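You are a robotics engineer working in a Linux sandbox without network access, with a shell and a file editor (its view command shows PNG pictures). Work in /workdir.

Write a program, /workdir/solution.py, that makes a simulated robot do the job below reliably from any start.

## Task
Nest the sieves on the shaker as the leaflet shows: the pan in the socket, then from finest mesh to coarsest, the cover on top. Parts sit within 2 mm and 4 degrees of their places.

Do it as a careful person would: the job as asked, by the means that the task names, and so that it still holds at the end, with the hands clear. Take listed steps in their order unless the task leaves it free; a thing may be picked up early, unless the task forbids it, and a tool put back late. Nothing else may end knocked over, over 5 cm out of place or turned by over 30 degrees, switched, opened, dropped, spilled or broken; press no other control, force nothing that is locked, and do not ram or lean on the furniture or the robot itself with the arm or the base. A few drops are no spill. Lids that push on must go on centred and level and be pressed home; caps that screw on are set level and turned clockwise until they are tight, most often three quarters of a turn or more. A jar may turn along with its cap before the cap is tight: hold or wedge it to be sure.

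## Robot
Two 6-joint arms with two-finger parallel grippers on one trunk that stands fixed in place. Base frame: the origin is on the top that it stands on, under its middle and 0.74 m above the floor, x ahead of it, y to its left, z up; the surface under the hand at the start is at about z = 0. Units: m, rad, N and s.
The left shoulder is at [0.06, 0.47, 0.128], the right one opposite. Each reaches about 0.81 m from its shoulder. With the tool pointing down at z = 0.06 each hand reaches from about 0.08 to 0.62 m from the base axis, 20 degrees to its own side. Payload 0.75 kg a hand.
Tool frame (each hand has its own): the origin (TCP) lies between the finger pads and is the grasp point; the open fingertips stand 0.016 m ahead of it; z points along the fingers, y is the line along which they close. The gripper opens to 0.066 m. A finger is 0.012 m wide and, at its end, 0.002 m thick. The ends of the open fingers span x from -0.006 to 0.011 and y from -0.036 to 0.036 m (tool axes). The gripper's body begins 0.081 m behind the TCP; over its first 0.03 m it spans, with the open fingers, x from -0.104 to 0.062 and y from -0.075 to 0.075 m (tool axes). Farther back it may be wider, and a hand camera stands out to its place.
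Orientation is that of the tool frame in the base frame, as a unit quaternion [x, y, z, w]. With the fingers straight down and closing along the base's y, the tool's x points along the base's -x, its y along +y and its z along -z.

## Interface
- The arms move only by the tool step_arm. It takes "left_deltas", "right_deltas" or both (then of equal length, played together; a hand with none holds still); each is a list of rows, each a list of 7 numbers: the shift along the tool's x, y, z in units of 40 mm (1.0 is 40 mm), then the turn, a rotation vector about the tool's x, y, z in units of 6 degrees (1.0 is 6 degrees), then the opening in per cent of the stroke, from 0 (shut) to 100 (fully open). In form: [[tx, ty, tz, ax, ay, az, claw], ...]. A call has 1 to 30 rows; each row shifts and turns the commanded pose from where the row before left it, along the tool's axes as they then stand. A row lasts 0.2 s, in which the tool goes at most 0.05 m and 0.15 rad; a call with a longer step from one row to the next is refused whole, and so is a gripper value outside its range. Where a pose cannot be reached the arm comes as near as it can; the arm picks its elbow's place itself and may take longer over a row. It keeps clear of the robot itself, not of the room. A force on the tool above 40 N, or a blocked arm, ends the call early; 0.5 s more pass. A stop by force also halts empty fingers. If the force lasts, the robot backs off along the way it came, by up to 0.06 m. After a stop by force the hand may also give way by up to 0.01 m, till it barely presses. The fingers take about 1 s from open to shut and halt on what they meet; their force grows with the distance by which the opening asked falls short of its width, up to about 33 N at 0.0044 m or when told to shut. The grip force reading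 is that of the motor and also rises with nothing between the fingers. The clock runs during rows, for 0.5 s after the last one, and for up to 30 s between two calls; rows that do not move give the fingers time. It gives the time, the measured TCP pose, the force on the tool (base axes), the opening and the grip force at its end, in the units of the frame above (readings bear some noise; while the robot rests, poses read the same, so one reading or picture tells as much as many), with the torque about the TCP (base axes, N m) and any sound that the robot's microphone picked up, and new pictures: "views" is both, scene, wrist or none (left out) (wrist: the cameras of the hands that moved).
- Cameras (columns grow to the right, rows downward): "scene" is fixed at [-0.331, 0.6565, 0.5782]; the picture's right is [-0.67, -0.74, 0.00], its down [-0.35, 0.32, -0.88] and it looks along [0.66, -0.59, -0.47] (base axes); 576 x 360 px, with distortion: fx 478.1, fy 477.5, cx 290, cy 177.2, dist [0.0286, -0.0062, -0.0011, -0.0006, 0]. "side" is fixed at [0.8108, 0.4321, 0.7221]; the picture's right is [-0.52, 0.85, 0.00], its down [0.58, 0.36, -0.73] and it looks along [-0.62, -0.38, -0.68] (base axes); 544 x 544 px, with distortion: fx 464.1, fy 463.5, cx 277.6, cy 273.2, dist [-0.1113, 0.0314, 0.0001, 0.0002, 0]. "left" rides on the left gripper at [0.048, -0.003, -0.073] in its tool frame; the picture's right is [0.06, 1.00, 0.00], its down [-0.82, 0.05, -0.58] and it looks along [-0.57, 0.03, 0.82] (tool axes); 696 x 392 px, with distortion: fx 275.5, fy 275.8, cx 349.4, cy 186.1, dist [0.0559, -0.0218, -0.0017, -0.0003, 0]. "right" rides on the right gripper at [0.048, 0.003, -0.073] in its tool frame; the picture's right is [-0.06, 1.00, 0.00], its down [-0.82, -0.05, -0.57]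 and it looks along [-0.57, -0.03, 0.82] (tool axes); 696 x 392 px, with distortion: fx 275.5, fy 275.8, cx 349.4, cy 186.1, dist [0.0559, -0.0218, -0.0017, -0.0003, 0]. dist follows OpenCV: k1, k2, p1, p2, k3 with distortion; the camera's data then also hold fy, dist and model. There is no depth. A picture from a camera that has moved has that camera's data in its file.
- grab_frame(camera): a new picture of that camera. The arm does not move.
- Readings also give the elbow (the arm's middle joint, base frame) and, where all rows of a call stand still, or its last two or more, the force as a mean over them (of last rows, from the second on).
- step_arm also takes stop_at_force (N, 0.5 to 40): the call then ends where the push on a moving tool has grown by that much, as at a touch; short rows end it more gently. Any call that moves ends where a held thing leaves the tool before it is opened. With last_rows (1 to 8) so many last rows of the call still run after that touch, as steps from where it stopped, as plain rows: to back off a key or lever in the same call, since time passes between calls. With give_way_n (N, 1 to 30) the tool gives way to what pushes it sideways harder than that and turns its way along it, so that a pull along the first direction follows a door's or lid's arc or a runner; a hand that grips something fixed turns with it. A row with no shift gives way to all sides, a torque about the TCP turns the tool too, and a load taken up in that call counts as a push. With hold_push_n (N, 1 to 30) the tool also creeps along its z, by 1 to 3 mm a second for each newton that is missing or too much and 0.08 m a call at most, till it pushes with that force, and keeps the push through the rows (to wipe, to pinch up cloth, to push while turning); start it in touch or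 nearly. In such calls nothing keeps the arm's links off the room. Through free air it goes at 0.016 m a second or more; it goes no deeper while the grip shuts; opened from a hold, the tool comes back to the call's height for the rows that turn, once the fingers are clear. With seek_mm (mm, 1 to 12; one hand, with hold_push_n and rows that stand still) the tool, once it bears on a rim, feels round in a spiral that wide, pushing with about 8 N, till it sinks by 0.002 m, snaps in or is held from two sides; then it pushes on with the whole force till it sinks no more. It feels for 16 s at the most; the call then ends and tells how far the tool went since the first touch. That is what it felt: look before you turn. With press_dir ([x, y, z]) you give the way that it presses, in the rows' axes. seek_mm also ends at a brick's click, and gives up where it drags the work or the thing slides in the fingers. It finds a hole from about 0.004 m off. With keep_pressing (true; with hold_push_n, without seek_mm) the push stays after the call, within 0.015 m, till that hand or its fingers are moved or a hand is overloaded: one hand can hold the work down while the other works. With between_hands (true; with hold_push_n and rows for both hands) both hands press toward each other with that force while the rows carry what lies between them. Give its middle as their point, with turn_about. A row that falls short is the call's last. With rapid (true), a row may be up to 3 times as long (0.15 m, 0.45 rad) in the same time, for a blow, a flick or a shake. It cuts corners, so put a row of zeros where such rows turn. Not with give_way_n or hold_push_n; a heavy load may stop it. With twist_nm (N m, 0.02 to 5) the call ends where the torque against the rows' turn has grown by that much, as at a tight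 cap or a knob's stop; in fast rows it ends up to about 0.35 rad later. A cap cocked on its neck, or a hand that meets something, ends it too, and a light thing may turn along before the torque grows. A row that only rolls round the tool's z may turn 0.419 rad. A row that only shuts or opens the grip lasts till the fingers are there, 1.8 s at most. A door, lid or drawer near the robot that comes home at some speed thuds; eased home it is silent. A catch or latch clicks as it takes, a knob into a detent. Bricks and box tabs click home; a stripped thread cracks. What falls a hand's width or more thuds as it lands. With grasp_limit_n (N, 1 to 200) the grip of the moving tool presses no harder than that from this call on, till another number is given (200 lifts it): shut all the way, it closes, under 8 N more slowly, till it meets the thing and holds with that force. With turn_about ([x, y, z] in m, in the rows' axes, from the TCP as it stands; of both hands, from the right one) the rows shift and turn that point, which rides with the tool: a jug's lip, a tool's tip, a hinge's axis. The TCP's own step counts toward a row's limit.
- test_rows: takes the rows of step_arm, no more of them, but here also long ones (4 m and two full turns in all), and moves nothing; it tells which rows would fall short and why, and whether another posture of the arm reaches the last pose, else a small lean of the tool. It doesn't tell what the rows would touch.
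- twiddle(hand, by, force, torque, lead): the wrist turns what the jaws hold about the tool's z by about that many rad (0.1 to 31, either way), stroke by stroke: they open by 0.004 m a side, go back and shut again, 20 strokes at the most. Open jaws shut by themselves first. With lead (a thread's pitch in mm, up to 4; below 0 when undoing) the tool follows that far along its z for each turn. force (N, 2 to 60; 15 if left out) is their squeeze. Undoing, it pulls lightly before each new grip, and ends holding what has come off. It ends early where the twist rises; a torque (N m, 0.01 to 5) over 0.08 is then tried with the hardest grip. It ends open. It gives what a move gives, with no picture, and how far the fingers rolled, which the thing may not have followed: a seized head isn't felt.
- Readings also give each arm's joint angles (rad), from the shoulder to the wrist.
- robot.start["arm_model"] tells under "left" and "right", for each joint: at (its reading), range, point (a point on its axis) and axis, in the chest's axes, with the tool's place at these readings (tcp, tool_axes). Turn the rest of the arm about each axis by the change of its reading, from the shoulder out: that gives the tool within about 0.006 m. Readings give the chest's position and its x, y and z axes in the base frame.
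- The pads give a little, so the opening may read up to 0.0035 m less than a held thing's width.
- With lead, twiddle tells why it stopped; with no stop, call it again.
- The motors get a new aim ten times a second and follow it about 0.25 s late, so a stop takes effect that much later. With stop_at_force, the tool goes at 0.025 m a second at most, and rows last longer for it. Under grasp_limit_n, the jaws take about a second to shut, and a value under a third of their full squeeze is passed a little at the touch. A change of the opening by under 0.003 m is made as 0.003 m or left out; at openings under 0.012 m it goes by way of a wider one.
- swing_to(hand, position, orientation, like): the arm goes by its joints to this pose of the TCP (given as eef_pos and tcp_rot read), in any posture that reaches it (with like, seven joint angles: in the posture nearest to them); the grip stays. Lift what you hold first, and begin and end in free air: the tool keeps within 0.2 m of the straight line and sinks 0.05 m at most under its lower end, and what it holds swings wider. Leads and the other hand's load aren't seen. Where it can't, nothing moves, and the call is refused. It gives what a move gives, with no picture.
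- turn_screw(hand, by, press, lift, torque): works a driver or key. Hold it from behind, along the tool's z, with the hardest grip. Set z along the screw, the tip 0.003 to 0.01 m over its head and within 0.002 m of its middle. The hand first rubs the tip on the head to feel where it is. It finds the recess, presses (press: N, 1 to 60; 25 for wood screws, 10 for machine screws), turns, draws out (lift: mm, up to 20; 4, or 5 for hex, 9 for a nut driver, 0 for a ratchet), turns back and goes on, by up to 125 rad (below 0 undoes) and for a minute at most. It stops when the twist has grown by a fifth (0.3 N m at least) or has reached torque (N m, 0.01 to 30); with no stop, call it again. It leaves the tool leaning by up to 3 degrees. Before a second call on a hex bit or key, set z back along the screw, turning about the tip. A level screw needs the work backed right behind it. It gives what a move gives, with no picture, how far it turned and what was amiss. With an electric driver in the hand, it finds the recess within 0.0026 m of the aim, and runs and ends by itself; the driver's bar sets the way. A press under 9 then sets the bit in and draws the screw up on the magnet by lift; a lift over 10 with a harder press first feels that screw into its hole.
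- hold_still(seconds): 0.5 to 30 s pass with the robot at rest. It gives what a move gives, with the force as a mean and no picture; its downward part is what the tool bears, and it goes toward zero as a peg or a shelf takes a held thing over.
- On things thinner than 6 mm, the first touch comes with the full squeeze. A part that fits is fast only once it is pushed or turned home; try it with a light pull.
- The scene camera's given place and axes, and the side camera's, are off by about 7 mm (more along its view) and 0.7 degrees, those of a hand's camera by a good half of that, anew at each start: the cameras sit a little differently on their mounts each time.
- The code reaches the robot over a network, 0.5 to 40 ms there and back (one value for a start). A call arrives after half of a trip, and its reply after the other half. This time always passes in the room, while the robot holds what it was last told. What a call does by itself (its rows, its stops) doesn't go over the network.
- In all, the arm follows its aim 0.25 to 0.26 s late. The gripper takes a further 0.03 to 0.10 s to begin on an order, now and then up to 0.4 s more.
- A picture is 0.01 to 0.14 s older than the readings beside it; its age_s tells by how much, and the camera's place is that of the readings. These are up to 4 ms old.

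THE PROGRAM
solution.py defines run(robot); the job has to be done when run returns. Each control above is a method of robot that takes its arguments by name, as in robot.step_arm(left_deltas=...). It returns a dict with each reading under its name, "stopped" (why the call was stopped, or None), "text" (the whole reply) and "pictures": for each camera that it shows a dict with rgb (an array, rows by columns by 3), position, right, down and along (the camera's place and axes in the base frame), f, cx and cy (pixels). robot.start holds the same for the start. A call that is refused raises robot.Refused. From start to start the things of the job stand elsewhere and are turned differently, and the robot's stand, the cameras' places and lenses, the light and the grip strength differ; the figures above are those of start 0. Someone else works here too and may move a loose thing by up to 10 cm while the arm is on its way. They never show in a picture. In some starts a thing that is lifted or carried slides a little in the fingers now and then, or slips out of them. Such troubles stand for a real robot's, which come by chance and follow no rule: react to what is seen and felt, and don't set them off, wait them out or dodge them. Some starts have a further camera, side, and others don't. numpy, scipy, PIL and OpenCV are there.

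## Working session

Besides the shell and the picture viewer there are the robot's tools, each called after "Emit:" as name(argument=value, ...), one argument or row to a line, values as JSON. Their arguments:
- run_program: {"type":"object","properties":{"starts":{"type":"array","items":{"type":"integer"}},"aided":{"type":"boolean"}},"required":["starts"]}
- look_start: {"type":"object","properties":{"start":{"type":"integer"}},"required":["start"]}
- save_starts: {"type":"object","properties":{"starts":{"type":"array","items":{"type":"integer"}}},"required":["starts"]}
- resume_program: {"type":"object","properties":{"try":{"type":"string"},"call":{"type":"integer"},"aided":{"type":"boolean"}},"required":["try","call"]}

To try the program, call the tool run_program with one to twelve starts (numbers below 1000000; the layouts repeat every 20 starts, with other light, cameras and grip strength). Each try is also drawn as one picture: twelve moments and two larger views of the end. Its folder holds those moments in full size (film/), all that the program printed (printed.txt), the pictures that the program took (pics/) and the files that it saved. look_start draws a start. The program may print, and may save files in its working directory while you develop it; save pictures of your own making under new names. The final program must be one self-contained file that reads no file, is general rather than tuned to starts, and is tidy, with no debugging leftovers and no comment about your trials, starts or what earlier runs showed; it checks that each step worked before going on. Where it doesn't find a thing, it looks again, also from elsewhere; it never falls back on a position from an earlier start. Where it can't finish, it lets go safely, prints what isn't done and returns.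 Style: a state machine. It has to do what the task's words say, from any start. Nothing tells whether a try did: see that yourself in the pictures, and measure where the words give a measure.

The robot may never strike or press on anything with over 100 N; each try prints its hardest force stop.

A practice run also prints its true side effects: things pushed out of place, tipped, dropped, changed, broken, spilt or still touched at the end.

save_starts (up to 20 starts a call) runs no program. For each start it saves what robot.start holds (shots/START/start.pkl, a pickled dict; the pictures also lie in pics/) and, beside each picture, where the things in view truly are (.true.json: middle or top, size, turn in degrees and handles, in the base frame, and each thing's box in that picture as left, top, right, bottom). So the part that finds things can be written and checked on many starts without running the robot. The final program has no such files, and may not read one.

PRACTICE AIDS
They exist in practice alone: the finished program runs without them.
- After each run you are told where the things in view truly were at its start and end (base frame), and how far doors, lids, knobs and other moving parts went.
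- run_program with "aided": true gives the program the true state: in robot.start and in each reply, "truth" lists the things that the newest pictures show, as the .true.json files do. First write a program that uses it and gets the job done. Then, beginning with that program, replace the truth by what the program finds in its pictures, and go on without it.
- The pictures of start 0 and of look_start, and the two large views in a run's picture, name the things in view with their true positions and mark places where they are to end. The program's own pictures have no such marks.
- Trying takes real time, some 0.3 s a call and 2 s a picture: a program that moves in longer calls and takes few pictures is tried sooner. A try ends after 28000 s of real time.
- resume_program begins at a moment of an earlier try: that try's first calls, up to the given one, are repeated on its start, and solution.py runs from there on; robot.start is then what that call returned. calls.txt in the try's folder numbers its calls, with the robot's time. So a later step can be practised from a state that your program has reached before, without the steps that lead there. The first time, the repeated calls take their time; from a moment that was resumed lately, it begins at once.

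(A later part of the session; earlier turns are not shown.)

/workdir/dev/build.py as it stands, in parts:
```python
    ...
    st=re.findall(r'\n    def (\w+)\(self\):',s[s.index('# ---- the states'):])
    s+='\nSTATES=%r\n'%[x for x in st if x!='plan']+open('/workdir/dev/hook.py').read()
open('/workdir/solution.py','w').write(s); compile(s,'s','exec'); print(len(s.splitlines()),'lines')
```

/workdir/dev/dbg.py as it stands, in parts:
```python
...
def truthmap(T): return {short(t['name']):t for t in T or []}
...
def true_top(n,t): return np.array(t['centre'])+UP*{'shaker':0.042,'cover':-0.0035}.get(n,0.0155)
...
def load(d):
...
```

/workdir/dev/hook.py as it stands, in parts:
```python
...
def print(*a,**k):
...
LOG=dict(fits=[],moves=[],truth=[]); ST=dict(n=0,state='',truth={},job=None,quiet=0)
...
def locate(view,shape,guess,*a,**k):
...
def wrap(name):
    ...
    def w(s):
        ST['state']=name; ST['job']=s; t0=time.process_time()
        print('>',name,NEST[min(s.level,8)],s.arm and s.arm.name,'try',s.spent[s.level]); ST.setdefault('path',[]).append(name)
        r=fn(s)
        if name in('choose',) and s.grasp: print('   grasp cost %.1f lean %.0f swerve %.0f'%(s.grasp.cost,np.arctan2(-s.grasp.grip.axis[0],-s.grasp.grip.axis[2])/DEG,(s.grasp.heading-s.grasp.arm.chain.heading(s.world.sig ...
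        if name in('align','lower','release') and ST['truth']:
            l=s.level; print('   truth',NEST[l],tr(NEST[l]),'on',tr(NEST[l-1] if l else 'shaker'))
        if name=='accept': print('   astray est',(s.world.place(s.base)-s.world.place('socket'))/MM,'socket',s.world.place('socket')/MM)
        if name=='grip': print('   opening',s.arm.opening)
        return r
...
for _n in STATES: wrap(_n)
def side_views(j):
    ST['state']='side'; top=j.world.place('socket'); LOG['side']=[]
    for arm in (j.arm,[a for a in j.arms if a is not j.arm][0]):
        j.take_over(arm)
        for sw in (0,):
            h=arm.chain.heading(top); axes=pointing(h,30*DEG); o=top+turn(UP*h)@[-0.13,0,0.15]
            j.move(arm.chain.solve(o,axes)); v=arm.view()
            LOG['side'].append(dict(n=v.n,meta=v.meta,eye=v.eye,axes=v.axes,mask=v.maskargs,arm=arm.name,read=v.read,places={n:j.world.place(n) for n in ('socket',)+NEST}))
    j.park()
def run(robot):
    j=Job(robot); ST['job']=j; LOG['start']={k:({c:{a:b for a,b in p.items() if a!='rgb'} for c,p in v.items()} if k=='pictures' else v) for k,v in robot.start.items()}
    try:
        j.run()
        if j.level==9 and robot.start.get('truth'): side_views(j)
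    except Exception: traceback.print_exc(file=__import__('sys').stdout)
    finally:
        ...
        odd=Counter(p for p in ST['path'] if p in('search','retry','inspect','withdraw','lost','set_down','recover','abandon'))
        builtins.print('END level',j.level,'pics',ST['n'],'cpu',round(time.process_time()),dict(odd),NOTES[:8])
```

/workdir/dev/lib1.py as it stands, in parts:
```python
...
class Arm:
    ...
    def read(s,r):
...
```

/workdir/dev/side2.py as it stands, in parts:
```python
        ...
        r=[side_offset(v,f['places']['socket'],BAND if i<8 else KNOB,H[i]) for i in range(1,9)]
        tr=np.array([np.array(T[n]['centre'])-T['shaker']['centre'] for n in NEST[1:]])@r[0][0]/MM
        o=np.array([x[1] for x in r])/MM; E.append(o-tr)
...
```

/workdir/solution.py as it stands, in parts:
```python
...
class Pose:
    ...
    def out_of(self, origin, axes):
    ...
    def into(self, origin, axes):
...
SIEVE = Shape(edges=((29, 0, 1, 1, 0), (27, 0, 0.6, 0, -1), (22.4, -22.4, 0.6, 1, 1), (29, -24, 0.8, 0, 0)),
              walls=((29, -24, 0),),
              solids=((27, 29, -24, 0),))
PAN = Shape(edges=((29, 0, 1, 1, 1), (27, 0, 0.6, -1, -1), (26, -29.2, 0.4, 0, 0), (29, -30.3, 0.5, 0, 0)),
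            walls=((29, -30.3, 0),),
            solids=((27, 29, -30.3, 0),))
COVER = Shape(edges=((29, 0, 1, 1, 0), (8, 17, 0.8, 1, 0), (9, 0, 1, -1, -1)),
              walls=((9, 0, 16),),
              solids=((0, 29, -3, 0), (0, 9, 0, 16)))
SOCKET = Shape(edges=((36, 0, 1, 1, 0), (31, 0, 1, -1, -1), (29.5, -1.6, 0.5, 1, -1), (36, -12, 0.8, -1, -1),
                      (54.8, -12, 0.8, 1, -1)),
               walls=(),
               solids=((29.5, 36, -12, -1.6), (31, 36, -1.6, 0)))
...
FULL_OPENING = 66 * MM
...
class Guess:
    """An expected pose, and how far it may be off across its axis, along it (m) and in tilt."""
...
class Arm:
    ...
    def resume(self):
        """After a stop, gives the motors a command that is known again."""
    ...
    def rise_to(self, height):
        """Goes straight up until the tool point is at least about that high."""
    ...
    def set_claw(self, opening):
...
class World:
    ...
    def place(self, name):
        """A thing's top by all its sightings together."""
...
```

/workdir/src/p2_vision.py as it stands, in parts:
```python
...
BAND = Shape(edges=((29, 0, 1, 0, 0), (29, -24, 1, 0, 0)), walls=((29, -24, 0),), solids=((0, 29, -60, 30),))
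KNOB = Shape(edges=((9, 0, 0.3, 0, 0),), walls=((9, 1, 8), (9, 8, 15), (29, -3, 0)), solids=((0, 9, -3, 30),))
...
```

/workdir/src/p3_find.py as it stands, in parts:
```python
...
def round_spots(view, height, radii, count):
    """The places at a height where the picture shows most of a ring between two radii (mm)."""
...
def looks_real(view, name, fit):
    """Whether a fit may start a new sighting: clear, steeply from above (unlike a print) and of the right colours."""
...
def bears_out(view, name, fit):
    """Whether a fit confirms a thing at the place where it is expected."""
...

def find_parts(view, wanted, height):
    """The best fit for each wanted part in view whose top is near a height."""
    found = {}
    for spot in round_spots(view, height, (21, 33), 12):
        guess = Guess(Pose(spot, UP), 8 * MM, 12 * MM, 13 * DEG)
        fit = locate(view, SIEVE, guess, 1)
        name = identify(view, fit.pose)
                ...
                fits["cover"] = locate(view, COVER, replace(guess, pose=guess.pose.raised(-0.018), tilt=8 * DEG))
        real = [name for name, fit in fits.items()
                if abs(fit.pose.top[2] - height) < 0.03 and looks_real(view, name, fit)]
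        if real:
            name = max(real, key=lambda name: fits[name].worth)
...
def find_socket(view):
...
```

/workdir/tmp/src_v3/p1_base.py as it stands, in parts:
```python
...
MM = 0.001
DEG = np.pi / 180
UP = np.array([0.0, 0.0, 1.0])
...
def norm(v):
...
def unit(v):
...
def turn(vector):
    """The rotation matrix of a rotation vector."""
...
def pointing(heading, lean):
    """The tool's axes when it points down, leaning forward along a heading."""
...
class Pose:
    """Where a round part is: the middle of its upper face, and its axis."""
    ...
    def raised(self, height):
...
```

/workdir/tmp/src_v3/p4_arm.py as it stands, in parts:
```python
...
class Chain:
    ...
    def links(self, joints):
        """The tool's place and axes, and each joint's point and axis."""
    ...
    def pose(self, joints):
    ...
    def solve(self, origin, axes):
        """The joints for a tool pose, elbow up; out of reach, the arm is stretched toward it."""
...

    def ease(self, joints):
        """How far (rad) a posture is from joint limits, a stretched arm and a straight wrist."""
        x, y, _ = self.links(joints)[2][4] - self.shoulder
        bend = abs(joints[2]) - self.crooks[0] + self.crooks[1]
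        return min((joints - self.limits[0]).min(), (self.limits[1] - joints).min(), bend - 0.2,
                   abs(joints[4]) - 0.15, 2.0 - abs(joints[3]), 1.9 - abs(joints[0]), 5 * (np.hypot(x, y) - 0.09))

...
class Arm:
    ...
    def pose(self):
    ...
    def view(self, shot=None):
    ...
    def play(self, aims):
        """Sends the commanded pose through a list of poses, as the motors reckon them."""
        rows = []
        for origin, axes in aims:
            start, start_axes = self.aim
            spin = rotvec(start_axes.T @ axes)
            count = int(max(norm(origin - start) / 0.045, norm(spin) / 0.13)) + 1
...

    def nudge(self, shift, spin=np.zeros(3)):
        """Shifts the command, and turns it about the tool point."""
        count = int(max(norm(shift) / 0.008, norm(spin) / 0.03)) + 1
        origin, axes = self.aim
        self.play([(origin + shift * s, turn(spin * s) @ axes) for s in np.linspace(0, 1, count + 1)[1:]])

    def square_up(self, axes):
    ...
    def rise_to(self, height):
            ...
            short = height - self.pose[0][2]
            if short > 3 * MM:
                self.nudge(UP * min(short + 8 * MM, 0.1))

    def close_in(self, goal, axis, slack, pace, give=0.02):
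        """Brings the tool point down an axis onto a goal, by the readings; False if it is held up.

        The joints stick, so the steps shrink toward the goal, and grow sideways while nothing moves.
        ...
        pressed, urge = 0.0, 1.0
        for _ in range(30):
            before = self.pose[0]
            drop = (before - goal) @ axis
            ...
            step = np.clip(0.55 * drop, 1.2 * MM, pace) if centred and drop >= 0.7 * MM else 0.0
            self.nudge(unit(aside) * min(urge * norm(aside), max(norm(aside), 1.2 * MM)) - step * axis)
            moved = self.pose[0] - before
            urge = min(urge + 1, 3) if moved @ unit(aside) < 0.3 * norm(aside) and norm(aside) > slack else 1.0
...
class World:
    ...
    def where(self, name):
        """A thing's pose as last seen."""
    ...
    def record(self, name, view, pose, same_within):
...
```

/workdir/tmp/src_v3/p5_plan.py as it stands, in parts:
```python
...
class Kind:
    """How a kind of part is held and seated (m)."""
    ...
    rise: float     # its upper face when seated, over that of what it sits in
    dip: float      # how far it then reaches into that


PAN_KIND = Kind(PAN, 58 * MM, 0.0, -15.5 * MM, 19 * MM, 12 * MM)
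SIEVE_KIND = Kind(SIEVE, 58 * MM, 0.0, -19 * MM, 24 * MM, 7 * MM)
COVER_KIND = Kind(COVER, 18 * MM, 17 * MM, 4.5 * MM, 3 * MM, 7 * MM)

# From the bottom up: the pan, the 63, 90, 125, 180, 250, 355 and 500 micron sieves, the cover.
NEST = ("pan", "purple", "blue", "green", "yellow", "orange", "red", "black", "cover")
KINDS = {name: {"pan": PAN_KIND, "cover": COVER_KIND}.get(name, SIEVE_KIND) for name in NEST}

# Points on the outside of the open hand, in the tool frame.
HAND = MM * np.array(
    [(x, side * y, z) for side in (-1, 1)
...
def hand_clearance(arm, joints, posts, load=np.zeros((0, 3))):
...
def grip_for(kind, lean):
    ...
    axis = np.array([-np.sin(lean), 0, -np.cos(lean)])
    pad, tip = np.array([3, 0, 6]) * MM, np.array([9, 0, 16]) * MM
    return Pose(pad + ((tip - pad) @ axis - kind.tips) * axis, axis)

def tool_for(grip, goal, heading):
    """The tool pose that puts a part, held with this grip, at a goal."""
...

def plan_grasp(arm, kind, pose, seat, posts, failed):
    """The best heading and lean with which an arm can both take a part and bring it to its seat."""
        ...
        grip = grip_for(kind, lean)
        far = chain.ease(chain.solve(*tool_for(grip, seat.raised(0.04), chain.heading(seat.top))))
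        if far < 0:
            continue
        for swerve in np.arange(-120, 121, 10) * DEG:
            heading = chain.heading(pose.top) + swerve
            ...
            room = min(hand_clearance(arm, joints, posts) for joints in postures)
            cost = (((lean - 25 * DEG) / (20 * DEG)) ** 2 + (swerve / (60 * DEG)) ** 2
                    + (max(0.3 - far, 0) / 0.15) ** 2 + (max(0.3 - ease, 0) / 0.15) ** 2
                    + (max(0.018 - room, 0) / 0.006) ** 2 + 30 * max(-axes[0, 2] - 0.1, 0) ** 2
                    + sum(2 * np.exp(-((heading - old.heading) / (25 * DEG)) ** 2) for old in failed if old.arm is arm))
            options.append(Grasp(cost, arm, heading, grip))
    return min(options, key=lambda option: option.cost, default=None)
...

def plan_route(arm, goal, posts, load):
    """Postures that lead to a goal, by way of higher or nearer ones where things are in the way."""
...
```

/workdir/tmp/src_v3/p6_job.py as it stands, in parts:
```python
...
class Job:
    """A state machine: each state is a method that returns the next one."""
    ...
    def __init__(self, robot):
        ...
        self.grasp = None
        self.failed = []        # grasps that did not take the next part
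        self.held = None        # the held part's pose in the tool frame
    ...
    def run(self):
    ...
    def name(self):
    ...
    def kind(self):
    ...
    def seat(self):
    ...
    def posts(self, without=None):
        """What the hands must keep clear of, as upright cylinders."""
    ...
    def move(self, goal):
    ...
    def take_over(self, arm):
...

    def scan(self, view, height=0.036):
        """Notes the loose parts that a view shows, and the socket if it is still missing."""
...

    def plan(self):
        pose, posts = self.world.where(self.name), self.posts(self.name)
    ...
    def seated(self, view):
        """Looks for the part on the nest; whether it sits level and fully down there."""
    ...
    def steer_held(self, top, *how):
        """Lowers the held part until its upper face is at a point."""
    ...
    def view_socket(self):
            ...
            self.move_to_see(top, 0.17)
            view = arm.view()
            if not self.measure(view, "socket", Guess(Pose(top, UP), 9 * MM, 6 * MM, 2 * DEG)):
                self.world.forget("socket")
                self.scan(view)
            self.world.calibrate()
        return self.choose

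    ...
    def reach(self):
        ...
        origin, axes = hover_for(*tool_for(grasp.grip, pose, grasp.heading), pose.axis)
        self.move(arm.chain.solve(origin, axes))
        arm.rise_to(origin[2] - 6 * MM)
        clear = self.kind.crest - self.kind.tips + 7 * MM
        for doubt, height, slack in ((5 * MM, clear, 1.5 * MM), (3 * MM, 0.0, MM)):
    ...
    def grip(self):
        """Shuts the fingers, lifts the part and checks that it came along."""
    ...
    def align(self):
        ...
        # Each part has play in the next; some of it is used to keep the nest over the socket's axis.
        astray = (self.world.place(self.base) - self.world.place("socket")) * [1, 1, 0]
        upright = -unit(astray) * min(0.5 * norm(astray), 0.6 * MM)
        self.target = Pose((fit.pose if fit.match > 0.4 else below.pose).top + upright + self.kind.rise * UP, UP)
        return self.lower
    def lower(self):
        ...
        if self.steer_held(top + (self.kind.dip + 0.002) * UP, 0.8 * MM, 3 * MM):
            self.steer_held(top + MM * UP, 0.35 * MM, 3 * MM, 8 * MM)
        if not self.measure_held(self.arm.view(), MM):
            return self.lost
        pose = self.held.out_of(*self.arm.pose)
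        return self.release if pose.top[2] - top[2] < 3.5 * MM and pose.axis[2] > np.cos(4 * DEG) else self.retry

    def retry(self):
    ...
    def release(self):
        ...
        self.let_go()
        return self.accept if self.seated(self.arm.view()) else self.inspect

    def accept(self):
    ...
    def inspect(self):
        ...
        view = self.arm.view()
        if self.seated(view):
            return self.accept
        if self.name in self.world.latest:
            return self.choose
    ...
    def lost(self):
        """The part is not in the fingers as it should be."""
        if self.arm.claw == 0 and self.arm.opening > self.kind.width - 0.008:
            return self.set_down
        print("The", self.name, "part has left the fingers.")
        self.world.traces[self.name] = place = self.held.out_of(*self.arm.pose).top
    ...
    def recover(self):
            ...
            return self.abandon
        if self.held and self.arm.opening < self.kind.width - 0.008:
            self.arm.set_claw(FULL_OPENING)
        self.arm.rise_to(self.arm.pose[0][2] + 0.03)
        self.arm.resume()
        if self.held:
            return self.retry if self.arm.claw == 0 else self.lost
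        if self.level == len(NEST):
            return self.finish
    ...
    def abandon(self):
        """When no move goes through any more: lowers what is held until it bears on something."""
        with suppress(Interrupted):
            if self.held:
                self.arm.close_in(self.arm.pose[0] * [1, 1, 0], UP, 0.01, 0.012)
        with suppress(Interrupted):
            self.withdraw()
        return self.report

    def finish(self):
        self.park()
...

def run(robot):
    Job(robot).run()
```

```bash
cd /workdir && python3 dev/side.py runs/014_start{1,16,24,25,27,28,32} | cut -c1-190; grep -o '"shaker[^}]*}' -r shots/1/pics/*.true.json | head -2; python3 -c "
import pickle
L=pickle.load(open('runs/014_start28/log.pkl','rb')); print(L['truth'][-1]['shaker']); print(L['truth'][-1]['cover'])"
```

```text
_start1 r rolls [ -0.0   0.1   0.2  -0.8  -0.5  -0.4   0.3   0.2] m 0.66 0.75 true [ -0.5  -0.5   0.0  -0.9  -0.9  -0.9  -1.2]
      mean err top4: foot, rings, both, UP, kin [ -0.0   0.2   0.1  -0.1   0.7] rings [ -0.4   0.0   0.1  -0.4  -0.8  -1.0  -0.8]
_start1 l rolls [  0.3  -0.0   1.1   1.0   0.9   0.7   0.6   0.3] m 0.78 0.82 true [ -0.4  -0.4   0.0   0.9   0.9   0.9   2.2]
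      mean err top4: foot, rings, both, UP, kin [ -0.3  -1.2  -0.9   0.6  -1.2] rings [ -0.5  -0.9  -0.5  -0.3   0.0   0.2   0.3]
start16 r rolls [ -0.0   0.0  -0.1  -0.9   0.8   0.5   0.4   0.1] m 0.77 0.80 true [  0.0   0.4   0.4  -0.9   0.0   0.0   0.0]
      mean err top4: foot, rings, both, UP, kin [  0.4  -0.0   0.1   0.3  -0.1] rings [  0.2  -0.0  -0.3  -0.7  -0.5  -0.2   0.3]
start16 l rolls [ -0.2   0.2   0.1   0.1  -0.8  -0.8  -0.3  -0.2] m 0.85 0.81 true [  0.0   0.3   0.3   0.9   0.0   0.0   0.0]
      mean err top4: foot, rings, both, UP, kin [ -0.6  -0.5  -0.5  -1.2   0.3] rings [ -0.1   0.3   0.5   0.4   0.1  -0.7  -0.8]
start24 r rolls [ -0.0   1.3  -0.5  -0.4  -0.3   0.0  -0.1  -0.0] m 0.80 0.80 true [ -1.0  -0.2   0.6  -0.2  -0.8  -0.8   0.0]
      mean err top4: foot, rings, both, UP, kin [  0.1   0.0   0.0   0.1  -0.1] rings [ -0.6   0.3  -0.0  -0.3  -0.4  -0.4  -0.6]
start24 l rolls [  0.1  -0.8  -0.5   0.4  -0.3  -0.4  -0.1  -0.0] m 0.87 0.83 true [  2.2   1.3   0.5   1.3   0.9   0.9   0.0]
      mean err top4: foot, rings, both, UP, kin [ -0.3   0.7   0.3  -0.0   0.4] rings [  1.8   1.2   1.3   1.6   1.6   1.3   1.3]
start25 r rolls [ -0.1  -0.3  -0.3  -1.0  -0.1   0.1  -0.1  -0.0] m 0.79 0.80 true [  0.0  -0.8  -0.6  -1.4  -1.6  -1.6  -0.8]
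      mean err top4: foot, rings, both, UP, kin [  0.1   0.6   0.4  -0.1   0.2] rings [  0.3  -0.2  -0.4  -0.9  -0.9  -0.7  -0.5]
start25 l rolls [  0.1   0.4  -0.6   0.9   0.6   0.7  -0.3  -0.1] m 0.80 0.77 true [  0.0   0.9  -0.5   0.4   1.8   1.8   0.9]
      mean err top4: foot, rings, both, UP, kin [  0.1  -0.3  -0.1   0.3  -0.6] rings [  0.0   0.4   0.1   0.7   0.9   1.3   1.0]
start27 r rolls [ -0.2  -1.0   0.7  -0.4  -0.3  -0.2  -0.1  -0.2] m 0.73 0.79 true [  0.5   0.5   0.0   0.4   0.0   0.0   0.5]
      mean err top4: foot, rings, both, UP, kin [  0.5   0.4   0.4  -0.1   0.9] rings [  0.8   0.3   0.7   0.5   0.4   0.5   1.0]
start27 l rolls [  0.4   1.3   0.1  -0.4   0.7   0.6   0.4   0.3] m 0.70 0.74 true [  0.4   0.4   0.0  -1.3   0.0   0.0   0.4]
      mean err top4: foot, rings, both, UP, kin [ -0.4  -0.5  -0.4   0.6  -0.0] rings [ -0.2  -0.1  -0.4  -1.0  -0.8  -0.6  -0.4]
start28 r rolls [  0.1   0.0   1.3  -0.1  -0.0  -0.1   0.1   0.2] m 0.72 0.79 true [  0.9   0.4   1.2   0.9   0.4   0.4   0.4]
      mean err top4: foot, rings, both, UP, kin [ -0.1  -0.3  -0.2   0.2  -0.2] rings [  0.1   0.5   0.9   0.5   0.2   0.0   0.1]
start28 l rolls [  0.3  -0.3  -0.3   0.8  -0.2   0.7   0.6   0.3] m 0.84 0.82 true [ -0.9  -1.3  -2.2  -0.9  -1.3  -1.3  -1.3]
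      mean err top4: foot, rings, both, UP, kin [ -0.1   0.2   0.1   0.9   0.3] rings [ -0.5  -1.2  -1.6  -1.3  -1.2  -0.8  -0.7]
start32 l rolls [  0.4   0.4   0.6  -0.2  -0.2  -0.4  -0.4   0.4] m 0.82 0.75 true [  0.0   0.0   0.0  -0.9  -1.3  -1.7  -1.7]
      mean err top4: foot, rings, both, UP, kin [  0.1   1.0   0.7   1.1   0.9] rings [ -0.4  -0.1  -0.0  -0.5  -0.3  -0.7  -0.0]
start32 r rolls [  0.1   0.3   0.6   0.0  -0.1   0.4   0.0  -0.0] m 0.82 0.79 true [  0.0   0.0   0.0   0.9   0.4  -0.1  -0.1]
      mean err top4: foot, rings, both, UP, kin [ -0.0  -0.1  -0.1   0.3  -0.3] rings [  0.1   0.5   0.7   0.2   0.1   0.3   0.1]
rms [0.28, 0.55, 0.41, 0.56, 0.57]
{'name': 'sieve shaker', 'centre': [0.296, -0.052, 0.042], 'size': [0.15, 0.15, 0.084], 'yaw': -90.0, 'tilt': 0, 'foot_top_z': [0.0, 0.084]}
{'name': 'sieve cover', 'centre': [0.295, -0.052, 0.278], 'size': [0.058, 0.058, 0.027], 'yaw': -104.0, 'tilt': 0, 'foot_top_z': [0.264, 0.291]}
```

```bash
cd /workdir && sed -i "s/for n in NEST\[1:\]\])@r\[0\]\[0\]\/MM/for n in NEST[1:]])[:,:2]@r[0][0][:2]\/MM/" dev/side2.py && python3 dev/side2.py runs/014_start{1,16,24,25,27,28,32} | tail -5
```

```text
start28 r est [  0.2   0.6   1.0   0.6   0.4   0.2   0.3   0.4] true [  0.9   0.4   1.2   0.9   0.4   0.4   0.4   0.9] m 0.66 0.72
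start28 l est [ -0.5  -1.3  -1.7  -1.5  -1.4  -1.1  -1.0  -0.6] true [ -0.9  -1.3  -2.2  -0.9  -1.3  -1.3  -1.3  -0.9] m 0.73 0.84
start32 l est [ -0.6  -0.5  -0.6  -1.2  -1.2  -1.8  -2.7  -2.3] true [  0.0   0.0   0.0  -0.9  -1.3  -1.7  -1.7  -1.7] m 0.66 0.82
start32 r est [  0.2   0.5   0.7   0.3   0.1   0.3   0.2   0.3] true [  0.0   0.0   0.0   0.9   0.4  -0.1  -0.1  -0.1] m 0.68 0.82
[0.4, 0.38, 0.47, 0.46, 0.33, 0.42, 0.58, 0.49]
```

```bash
cd /workdir && python3 - <<'EOF'
def sub(f,a,b):
    s=open(f).read(); assert s.count(a)==1,(f,a,s.count(a)); open(f,'w').write(s.replace(a,b))
f='src/p4_arm.py'
sub(f,'''    def ease(self, joints):
        """How far (rad) a posture is from joint limits, a stretched arm and a straight wrist."""
        x, y, _ = self.links(joints)[2][4] - self.shoulder
        bend = abs(joints[2]) - self.crooks[0] + self.crooks[1]
        return min((joints - self.limits[0]).min(), (self.limits[1] - joints).min(), bend - 0.2,
''','''    def within_reach(self, origin, axes):
        """A tool pose, drawn in toward the shoulder if the arm would have to be stretched for it."""
        x, y, z = origin + axes @ self.wrist - self.shoulder
        a, b = self.lengths
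        farthest = np.sqrt(max(a * a + b * b + 2 * a * b * np.cos(0.35) - z * z, 0))
        return origin - unit(np.array([x, y, 0])) * max(np.hypot(x, y) - farthest, 0), axes

    def bend(self, joints):
        """How far (rad) the elbow is from straight."""
        return abs(joints[2]) - self.crooks[0] + self.crooks[1]

    def ease(self, joints):
        """How far (rad) a posture is from joint limits, a stretched arm and a straight wrist."""
        x, y, _ = self.links(joints)[2][4] - self.shoulder
        return min((joints - self.limits[0]).min(), (self.limits[1] - joints).min(), self.bend(joints) - 0.4,
''')
sub(f,'''        for origin, axes in aims:
            start, start_axes = self.aim
''','''        for origin, axes in (self.chain.within_reach(*aim) for aim in aims):
            start, start_axes = self.aim
''')
sub(f,'''    def nudge(self, shift, spin=np.zeros(3)):
        """Shifts the command, and turns it about the tool point."""
        count = int(max(norm(shift) / 0.008, norm(spin) / 0.03)) + 1
        origin, axes = self.aim
        self.play([(origin + shift * s, turn(spin * s) @ axes) for s in np.linspace(0, 1, count + 1)[1:]])
''','''    def nudge(self, shift, spin=np.zeros(3), start=None):
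        """Shifts the command, and turns it about the tool point."""
        count = int(max(norm(shift) / 0.008, norm(spin) / 0.03)) + 1
        origin, axes = start or self.aim
        self.play([(origin + shift * s, turn(spin * s) @ axes)
                   for s in np.linspace(0, 1, count + 1)[start is None:]])
''')
sub(f,'''            if short > 3 * MM:
                self.nudge(UP * min(short + 8 * MM, 0.1))
''','''            if short > 3 * MM:
                # The shoulder's slack is taken up first, or the elbow would lead and push the tool aside.
                joints = self.chain.solve(*self.aim)
                joints[1] = min(joints[1], self.read[1] - 0.01)
                self.nudge(UP * min(short + 4 * MM, 0.1), start=self.chain.pose(joints))
''')
sub(f,'''    def close_in(self, goal, axis, slack, pace, give=0.02):''','''    def close_in(self, goal, axis, slack, pace, give=0.02, steps=30):''')
sub(f,'''        for _ in range(30):
            before = self.pose[0]''','''        for _ in range(steps):
            before = self.pose[0]''')
sub(f,'''            self.nudge(unit(aside) * min(urge * norm(aside), max(norm(aside), 1.2 * MM)) - step * axis)
''','''            steer = min(urge * norm(aside), max(norm(aside), 1.2 * MM)) if norm(aside) > 0.5 * slack else 0.0
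            self.nudge(steer * unit(aside) - step * axis)
''')
f='src/p5_plan.py'
sub(f,'''def plan_grasp(arm, kind, pose, seat, posts, failed):''','''def plan_grasp(arm, kind, pose, seat, posts, tried):''')
sub(f,'''        far = chain.ease(chain.solve(*tool_for(grip, seat.raised(0.04), chain.heading(seat.top))))
        if far < 0:
            continue
''','''        over_seat = chain.solve(*tool_for(grip, seat.raised(0.035), chain.heading(seat.top)))
        if chain.ease(over_seat) < 0:
            continue
        # A stretched arm sags and overshoots; leaning the tool lets the elbow bend.
        strain = (max(0.3 - chain.ease(over_seat), 0) / 0.15) ** 2 + (max(1 - chain.bend(over_seat), 0) / 0.2) ** 2
''')
sub(f,'''            cost = (((lean - 25 * DEG) / (20 * DEG)) ** 2 + (swerve / (60 * DEG)) ** 2
                    + (max(0.3 - far, 0) / 0.15) ** 2 + (max(0.3 - ease, 0) / 0.15) ** 2
                    + (max(0.018 - room, 0) / 0.006) ** 2 + 30 * max(-axes[0, 2] - 0.1, 0) ** 2
                    + sum(2 * np.exp(-((heading - old.heading) / (25 * DEG)) ** 2) for old in failed if old.arm is arm))
''','''            cost = (((lean - 25 * DEG) / (20 * DEG)) ** 2 + (swerve / (60 * DEG)) ** 2 + strain
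                    + (max(0.3 - ease, 0) / 0.15) ** 2 + (max(0.018 - room, 0) / 0.006) ** 2
                    + 30 * max(-axes[0, 2] - 0.1, 0) ** 2
                    + sum(2 * np.exp(-((heading - old.heading) / (25 * DEG)) ** 2) for old in tried if old.arm is arm))
''')
sub(f,'''def plan_route(''','''def plan_side_look(arm, socket, posts):
    """A posture whose camera sees the nest from the side, about at right angles to the other hand's view."""
    options = []
    for heading in -arm.side * np.arange(45, 81, 5) * DEG:
        joints = arm.chain.solve(socket + turn(UP * heading) @ [-0.13, 0, 0.15], pointing(heading, 30 * DEG))
        room, ease = hand_clearance(arm, joints, posts), arm.chain.ease(joints)
        options.append((abs(heading) + 2 * max(0.2 - ease, 0) + 100 * max(0.035 - room, 0), joints))
    return min(options, key=lambda option: option[0])[1]


def plan_route(''')
EOF
ls shots | head -30; cat dev/t9.py | head -50; python3 -c "
import json,glob
print(json.load(open(glob.glob('shots/0/pics/*scene*.true.json')[0]))[:2] if 1 else 0)" | cut -c1-700
```

```text
0
1
10
11
12
13
14
15
16
17
18
19
2
3
4
5
6
7
8
9
import pickle,numpy as np
np.set_printoptions(precision=1,suppress=True,linewidth=200)
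L=pickle.load(open('runs/008_start2/log.pkl','rb'))
M=L['moves']
prev=None
for i,(st,arm,aim,read) in enumerate(M):
    if prev is not None and prev[1]==arm and st in('align','lower','release') and prev[0] in('align','lower') and i>150:
        print(i,st[:3],arm[0],'q',np.round(read[[1,2,4]],2).tolist(),'daim',(aim-prev[2])[[1,2,4]]*1000,'dread',(read-prev[3])[[1,2,4]]*1000,'lag',(aim-read)[[1,2,4]]*1000)
    prev=(st,arm,aim,read)Traceback (most recent call last):
  File "<string>", line 3, in <module>
    print(json.load(open(glob.glob('shots/0/pics/*scene*.true.json')[0]))[:2] if 1 else 0)
          ~~~~~~~~~~~~~~~~~~~~~~~~~~~~~~~~~~~~~~~~~~~~~~~~~~~~~~~~~~~~~~~^^^^
KeyError: slice(None, 2, None)
```

```bash
cd /workdir && cat > dev/plancheck.py <<'EOF'
import json
exec(open('/workdir/dev/dbg.py').read())
class R: pass
for st in range(20):
    r=R(); r.start=pickle.load(open(f'shots/{st}/start.pkl','rb')); T={}
    for f in glob.glob(f'shots/{st}/pics/*.true.json'):
        d=json.load(open(f)); d=d.get('things',d) if isinstance(d,dict) else d
        if isinstance(d,dict): d=[v for v in d.values() if isinstance(v,list)][0]
        T.update(truthmap(d))
    j=Job(r); arm=j.arms[0]
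    class V: pass
    v=V(); v.arm=arm; v.read=arm.read; v.tool=arm.pose
    for n in NEST+('socket',):
        k='shaker' if n=='socket' else n
        if k in T: j.world.record(n,v,Pose(true_top(k,T[k]),UP),0)
    out=[]; sock=j.world.where('socket').top
    for l,n in enumerate(NEST):
        j.level=l
        if n in j.world.latest:
            g=j.plan()
            if g is None: out.append(n[:2]+' NONE')
            else:
                ch=g.arm.chain; q=ch.solve(*tool_for(g.grip,j.seat(),ch.heading(sock)))
                if g.cost>2.5: out.append('%s %s c%.0f l%.0f b%.2f'%(n[:2],g.arm.name[0],g.cost,np.arctan2(-g.grip.axis[0],-g.grip.axis[2])/DEG,ch.bend(q)))
        else: out.append(n[:2]+'?')
        j.world.record(n,v,j.seat(),0)
    hs=[]
    for a in j.arms:
        q=plan_side_look(a,sock,j.posts()); o,ax=a.chain.pose(q); hs.append('%.0f/%.0f'%(np.arctan2(ax[1,2],ax[0,2])/DEG,hand_clearance(a,q,j.posts())/MM))
    print(st,(sock[:2]*1000).round().astype(int),hs,' | '.join(out))
EOF
sed -i 's/self\.failed/self.tried/g' src/p6_job.py && python3 dev/plancheck.py
```

```text
0 [289 -52] ['-45/44', '45/85'] or l c3 l35 b1.06
1 [301 -48] ['-45/56', '45/85'] 
2 [286 -77] ['-50/46', '45/85'] 
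3 [ 293 -103] ['-50/44', '45/85'] 
4 [350 -90] ['-45/85', '45/85'] 
5 [350 -90] ['-45/85', '45/85'] 
6 [242 -41] ['-50/34', '45/75'] 
7 [300 -40] ['-45/60', '45/85'] 
8 [296 -52] ['-45/50', '45/85'] 
9 [284 -28] ['-45/56', '45/85'] 
10 [345 -92] ['-45/84', '45/85'] 
11 [340 -39] ['-45/85', '45/85'] 
12 [286 -41] ['-45/48', '45/85'] 
13 [279 -44] ['-45/41', '45/85'] 
14 [350 -90] ['-45/85', '45/85'] 
15 [335 -55] ['-45/83', '45/85'] 
16 [236 -50] ['-55/40', '45/78'] gr l c3 l25 b1.09
17 [280 -82] ['-50/39', '45/85'] 
18 [246 -21] ['-45/35', '45/64'] 
19 [234 -90] ['-65/49', '45/85'] pa r c3 l30 b1.90
```

```bash
cd /workdir && sed -e 's/g.cost>2.5/g.arm.name=="left"/' -e 's/range(20)/(4,10,11,14,3)/' dev/plancheck.py > tmp/pc.py && python3 tmp/pc.py; grep -n "grasp cost" runs/014_start3[01]/debug.txt | cut -c1-90 | tail -22
```

```text
4 [350 -90] ['-45/85', '45/85'] pu l c1 l40 b1.06 | gr l c1 l45 b1.06
10 [345 -92] ['-45/84', '45/85'] pu l c1 l40 b1.06 | gr l c1 l45 b1.07 | re l c2 l50 b0.98
11 [340 -39] ['-45/85', '45/85'] pu l c0 l25 b1.03 | gr l c0 l30 b1.02 | or l c1 l40 b1.11 | re l c1 l40 b1.04
14 [350 -90] ['-45/85', '45/85'] pu l c1 l40 b1.06 | gr l c1 l45 b1.07
3 [ 293 -103] ['-50/44', '45/85'] pu l c1 l35 b1.02 | gr l c1 l40 b1.03
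runs/014_start30/debug.txt:26:   grasp cost 0.1 lean 20 swerve -28 offsets [-0.6 -0.2 -0.4
runs/014_start30/debug.txt:119:   grasp cost 0.1 lean 20 swerve -8 offsets [-0.7 -0.2 -0.1
runs/014_start30/debug.txt:190:   grasp cost 0.1 lean 25 swerve -12 offsets [ 0.6  0.2  0.
runs/014_start30/debug.txt:243:   grasp cost 0.0 lean 25 swerve 0 offsets [-0.8  0.  -0.2 
runs/014_start30/debug.txt:313:   grasp cost 0.3 lean 30 swerve -20 offsets [ 0.6  0.2  0.
runs/014_start31/debug.txt:26:   grasp cost 0.1 lean 25 swerve 4 offsets [ 0.9  0.2  0.  -
runs/014_start31/debug.txt:96:   grasp cost 0.1 lean 20 swerve 23 offsets [ 0.6  0.5  0.3 
runs/014_start31/debug.txt:158:   grasp cost 0.1 lean 20 swerve 15 offsets [ 1.1  0.1  0.1
runs/014_start31/debug.txt:227:   grasp cost 0.3 lean 20 swerve 39 offsets [ 0.5  0.6  0.2
runs/014_start31/debug.txt:298:   grasp cost 0.1 lean 20 swerve 0 offsets [ 1.1  0.2  0.1 
runs/014_start31/debug.txt:352:   grasp cost 0.0 lean 25 swerve 0 offsets [ 0.4  0.5  0.4 
runs/014_start31/debug.txt:413:   grasp cost 0.3 lean 30 swerve -22 offsets [ 0.4  0.5  0.
runs/014_start31/debug.txt:473:   grasp cost 0.1 lean 20 swerve 0 offsets [ 1.1  0.1  0.1 
runs/014_start31/debug.txt:525:   grasp cost 0.6 lean 20 swerve 10 offsets [ 1.   0.   0.1
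```

```bash
cd /workdir && grep -n "tried\|within_reach\|plan_side_look\|side_offset\|looks_real" src/*.py | cut -c1-140
```

```text
src/p3_find.py:70:def looks_real(view, name, fit):
src/p3_find.py:103:                if abs(fit.pose.top[2] - height) < 0.03 and looks_real(view, name, fit)]
src/p3_find.py:117:def side_offset(view, socket, shape, height):
src/p4_arm.py:48:    def within_reach(self, origin, axes):
src/p4_arm.py:120:        for origin, axes in (self.chain.within_reach(*aim) for aim in aims):
src/p5_plan.py:74:def plan_grasp(arm, kind, pose, seat, posts, tried):
src/p5_plan.py:95:                    + sum(2 * np.exp(-((heading - old.heading) / (25 * DEG)) ** 2) for old in tried if old.arm is arm))
src/p5_plan.py:114:def plan_side_look(arm, socket, posts):
src/p6_job.py:17:        self.tried = []        # grasps that did not take the next part
src/p6_job.py:121:        grasps = [plan_grasp(arm, self.kind, pose, self.seat(), posts, self.tried) for arm in self.arms]
src/p6_job.py:222:        self.tried.append(grasp)
src/p6_job.py:245:        self.tried = []
```

```bash
cd /workdir && python3 - <<'EOF'
def sub(f,a,b):
    s=open(f).read(); assert s.count(a)==1,(f,a,s.count(a)); open(f,'w').write(s.replace(a,b))
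f='src/p3_find.py'
sub(f,'''def find_parts(view, wanted, height):
    """The best fit for each wanted part in view whose top is near a height."""
    found = {}
    for spot in round_spots(view, height, (21, 33), 12):
''','''def find_parts(view, wanted, heights):
    """The best fit for each wanted part in view whose top is near one of the heights."""
    found = {}
    for spot in np.vstack([round_spots(view, height, (21, 33), 12) for height in heights]):
''')
sub(f,'''        real = [name for name, fit in fits.items()
                if abs(fit.pose.top[2] - height) < 0.03 and looks_real(view, name, fit)]
''','''        real = [name for name, fit in fits.items()
                if abs(fit.pose.top[2] - spot[2]) < 0.03 and looks_real(view, name, fit)]
''')
f='src/p5_plan.py'
sub(f,'''    dip: float      # how far it then reaches into that
''','''    dip: float      # how far it then reaches into that
    slack: float    # how well the arm has to centre it once it is in; the socket guides the pan
''')
sub(f,'''PAN_KIND = Kind(PAN, 58 * MM, 0.0, -15.5 * MM, 19 * MM, 12 * MM)
SIEVE_KIND = Kind(SIEVE, 58 * MM, 0.0, -19 * MM, 24 * MM, 7 * MM)
COVER_KIND = Kind(COVER, 18 * MM, 17 * MM, 4.5 * MM, 3 * MM, 7 * MM)
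''','''PAN_KIND = Kind(PAN, 58 * MM, 0.0, -15.5 * MM, 19 * MM, 12 * MM, 3 * MM)
SIEVE_KIND = Kind(SIEVE, 58 * MM, 0.0, -19 * MM, 24 * MM, 7 * MM, 0.45 * MM)
COVER_KIND = Kind(COVER, 18 * MM, 17 * MM, 4.5 * MM, 3 * MM, 7 * MM, 0.45 * MM)
''')
sub(f,'''# Points on the outside of the open hand, in the tool frame.
''','''# In the tool frame: the middle of the pads, the fingertips' lower corner, points on the outside of the open hand.
PAD, TIP = MM * np.array([(3, 0, 6), (9, 0, 16)])
''')
sub(f,'''    pad, tip = np.array([3, 0, 6]) * MM, np.array([9, 0, 16]) * MM
    return Pose(pad + ((tip - pad) @ axis - kind.tips) * axis, axis)''','''    return Pose(PAD + ((TIP - PAD) @ axis - kind.tips) * axis, axis)''')
f='src/p6_job.py'
sub(f,'''        self.tried = []        # grasps that did not take the next part
''','''        self.tried = []         # grasps that did not take the next part
        self.astray = {}        # how far each nested part sits off the socket's axis
''')
s=open(f).read()
a=s.index('    def scan('); b=s.index('    def plan(self)')
s=s[:a]+'''    def scan(self, view, heights=(0.036,)):
        """Notes the loose parts that a view shows, and the socket if it is still missing."""
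        socket = find_socket(view) if "socket" not in self.world.latest else None
        if socket:
            self.world.record("socket", view, socket.pose, 0.035)
        found = {name: fit for name, fit in find_parts(view, NEST[self.level:], heights).items()
                 if name not in self.world.latest or norm(fit.pose.top - self.world.where(name).top) < 0.15}
        for name, fit in found.items():
            self.world.record(name, view, fit.pose, 0.03)
        return found

    def measure(self, view, name, guess, shown=0.45):
        """Fits a thing near a guess and notes it; None if the view does not bear it out."""
        fit = locate(view, KINDS[name].shape if name in KINDS else SOCKET, guess)
        if fit.shown < shown or not bears_out(view, name, fit):
            return None
        self.world.record(name, view, fit.pose, 0.02)
        return fit.pose

    def gripping(self):
        return self.arm.claw == 0 and self.arm.opening > self.kind.width - 0.008

    def measure_held(self, view, doubt):
        """Finds the held part anew, also if it has slid or swung between the pads; False if it is not there."""
        if not self.gripping():
            return False
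        for error, angle in [(doubt, 0)] + [(4 * MM, angle) for angle in (0, 20, -20, 40, -40)]:
            spin = turn([0, angle * DEG, 0])
            pose = self.held.out_of(PAD - spin @ PAD, spin).out_of(*view.tool)
            fit = locate(view, self.kind.shape, Guess(pose, error, error, error / 0.025))
            if fit.match > 0.52:
                self.held = fit.pose.into(*view.tool)
                view.screens = [(((0, 30.5, -32 if self.name != "cover" else -10, 1.5),), fit.pose)]
                return True
        return False

'''+s[b:]
open(f,'w').write(s)
sub(f,'''                view = arm.view()
                for height in (0.036, 0.068, 0.1):
                    self.scan(view, height)
                    if missing in self.world.latest:
                        return self.view_socket if missing == "socket" else self.choose
''','''                self.scan(arm.view(), (0.036, 0.068, 0.1))
                if missing in self.world.latest:
                    return self.view_socket if missing == "socket" else self.choose
''')
sub(f,'''        self.move(arm.chain.solve(origin, axes))
        arm.rise_to(origin[2] - 3 * MM)
''','''        if arm.chain.ease(arm.chain.solve(origin, axes)) < -0.1:
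            return self.set_down
        self.move(arm.chain.solve(origin, axes))
        arm.rise_to(origin[2] - 3 * MM)
''')
sub(f,'''        astray = (self.world.place(self.base) - self.world.place("socket")) * [1, 1, 0]
        upright = -unit(astray) * min(0.5 * norm(astray), 0.6 * MM)
''','''        astray = self.astray.get(self.base, np.zeros(3))
        upright = -unit(astray) * min(norm(astray), MM)
''')
sub(f,'''            self.steer_held(top + MM * UP, 0.35 * MM, 3 * MM, 8 * MM)
        if not self.measure_held(self.arm.view(), MM):
            return self.lost
        pose = self.held.out_of(*self.arm.pose)
        return self.release if pose.top[2] - top[2] < 3.5 * MM and pose.axis[2] > np.cos(4 * DEG) else self.retry
''','''            self.steer_held(top + 1.2 * MM * UP, self.kind.slack, 3 * MM, 6 * MM, 14)
        if not self.measure_held(self.arm.view(), MM):
            return self.lost
        pose = self.held.out_of(*self.arm.pose)
        inside = pose.top[2] - top[2] < self.kind.dip - 3.5 * MM and pose.axis[2] > np.cos(4 * DEG)
        return self.release if inside else self.retry
''')
sub(f,'''        return self.accept if self.seated(self.arm.view()) else self.inspect
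''','''        return self.gauge if self.seated(self.arm.view()) else self.inspect

    def gauge(self):
        """Measures from two sides how far the part sits off the socket's axis, and seats it anew if too far."""
        if self.name == "pan":
            return self.accept
        height = sum(KINDS[name].rise for name in NEST[:self.level + 1])
        socket, rows, sides = self.world.place("socket"), [0.1 * np.eye(2)], [0.0, 0.0]
        for arm in sorted(self.arms, key=lambda arm: arm is not self.arm):
            self.take_over(arm)
            self.move(plan_side_look(arm, socket, self.posts()))
            across, offset, match = side_offset(arm.view(), socket, KNOB if self.name == "cover" else BAND, height)
            if match > 0.4:
                rows.append(across[:2])
                sides.append(offset)
        self.astray[self.name] = astray = np.r_[np.linalg.lstsq(np.vstack(rows), sides, rcond=None)[0], 0]
        return self.choose if norm(astray) > 1.75 * MM and self.spent[self.level] < 6 else self.accept
''')
sub(f,'''        if self.seated(view):
            return self.accept
''','''        if self.seated(view):
            return self.gauge
''')
sub(f,'''        if self.arm.claw == 0 and self.arm.opening > self.kind.width - 0.008:
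            return self.set_down
''','''        if self.gripping():
            return self.set_down
''')
sub(f,'''        if self.held and self.arm.opening < self.kind.width - 0.008:
            self.arm.set_claw(FULL_OPENING)
        self.arm.rise_to(self.arm.pose[0][2] + 0.03)
        self.arm.resume()
        if self.held:
            return self.retry if self.arm.claw == 0 else self.lost
''','''        with suppress(Interrupted):
            if self.held and not self.gripping():
                self.arm.set_claw(FULL_OPENING)
            self.arm.rise_to(self.arm.pose[0][2] + 0.03)
        self.arm.resume()
        if self.held:
            return self.retry if self.gripping() else self.lost
''')
# hooks
f='dev/hook.py'
sub(f,"        if name=='accept': print('   astray est',(s.world.place(s.base)-s.world.place('socket'))/MM,'socket',s.world.place('socket')/MM)\n",
"""        if name=='gauge' and s.name in s.astray:
            T={}
            for t in LOG['truth']: T.update(t)
            tru=(np.array(T[s.name]['centre'])-T['shaker']['centre'])[:2]/MM if s.name in T and 'shaker' in T else None
            print('   gauge',s.name,s.astray[s.name][:2]/MM,'true',tru); ST.setdefault('gauges',[]).append(round(float(norm(s.astray[s.name])/MM),1))
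            LOG.setdefault('gauge',[]).append(dict(name=s.name,astray=s.astray[s.name],base=s.astray.get(s.base),true=tru,low=ST.get('low')))
        if name=='lower' and s.held: ST['low']=dict(arm=s.arm.name,err=s.held.out_of(*s.arm.pose).top-s.target.top,axis=s.held.out_of(*s.arm.pose).axis,h=s.arm.chain.heading(s.target.top),n=ST['n']); print('   final err',ST['low']['err']/MM)
""")
s=open(f).read()
a=s.index('def side_views'); b=s.index('def run(robot)')
s=s[:a]+'''_so=side_offset
def side_offset(v,socket,shape,height):
    r=_so(v,socket,shape,height); print('   side pic%d %s off %.2f m%.2f'%(v.n,v.arm.name,r[1]/MM,r[2]))
    LOG.setdefault('side',[]).append(dict(n=v.n,meta=v.meta,eye=v.eye,axes=v.axes,mask=v.maskargs,arm=v.arm.name,socket=socket,level=ST['job'].level)); return r
'''+s[b:]
s=s.replace("        if j.level==9 and robot.start.get('truth'): side_views(j)\n","").replace("dict(odd),NOTES[:8])","dict(odd),NOTES[:8],'gauges',ST.get('gauges'))")
open(f,'w').write(s)
EOF
python3 dev/build.py debug && python3 -m pyflakes solution.py 2>/dev/null | head; sed -n '/^def find_parts/,/^def find_socket/p' src/p3_find.py | head -8
```

```text
1437 lines
def find_parts(view, wanted, heights):
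    """The best fit for each wanted part in view whose top is near one of the heights."""
    found = {}
    for spot in np.vstack([round_spots(view, height, (21, 33), 12) for height in heights]):
        guess = Guess(Pose(spot, UP), 8 * MM, 12 * MM, 13 * DEG)
        fit = locate(view, SIEVE, guess, 1)
        name = identify(view, fit.pose)
        fits = {}
```

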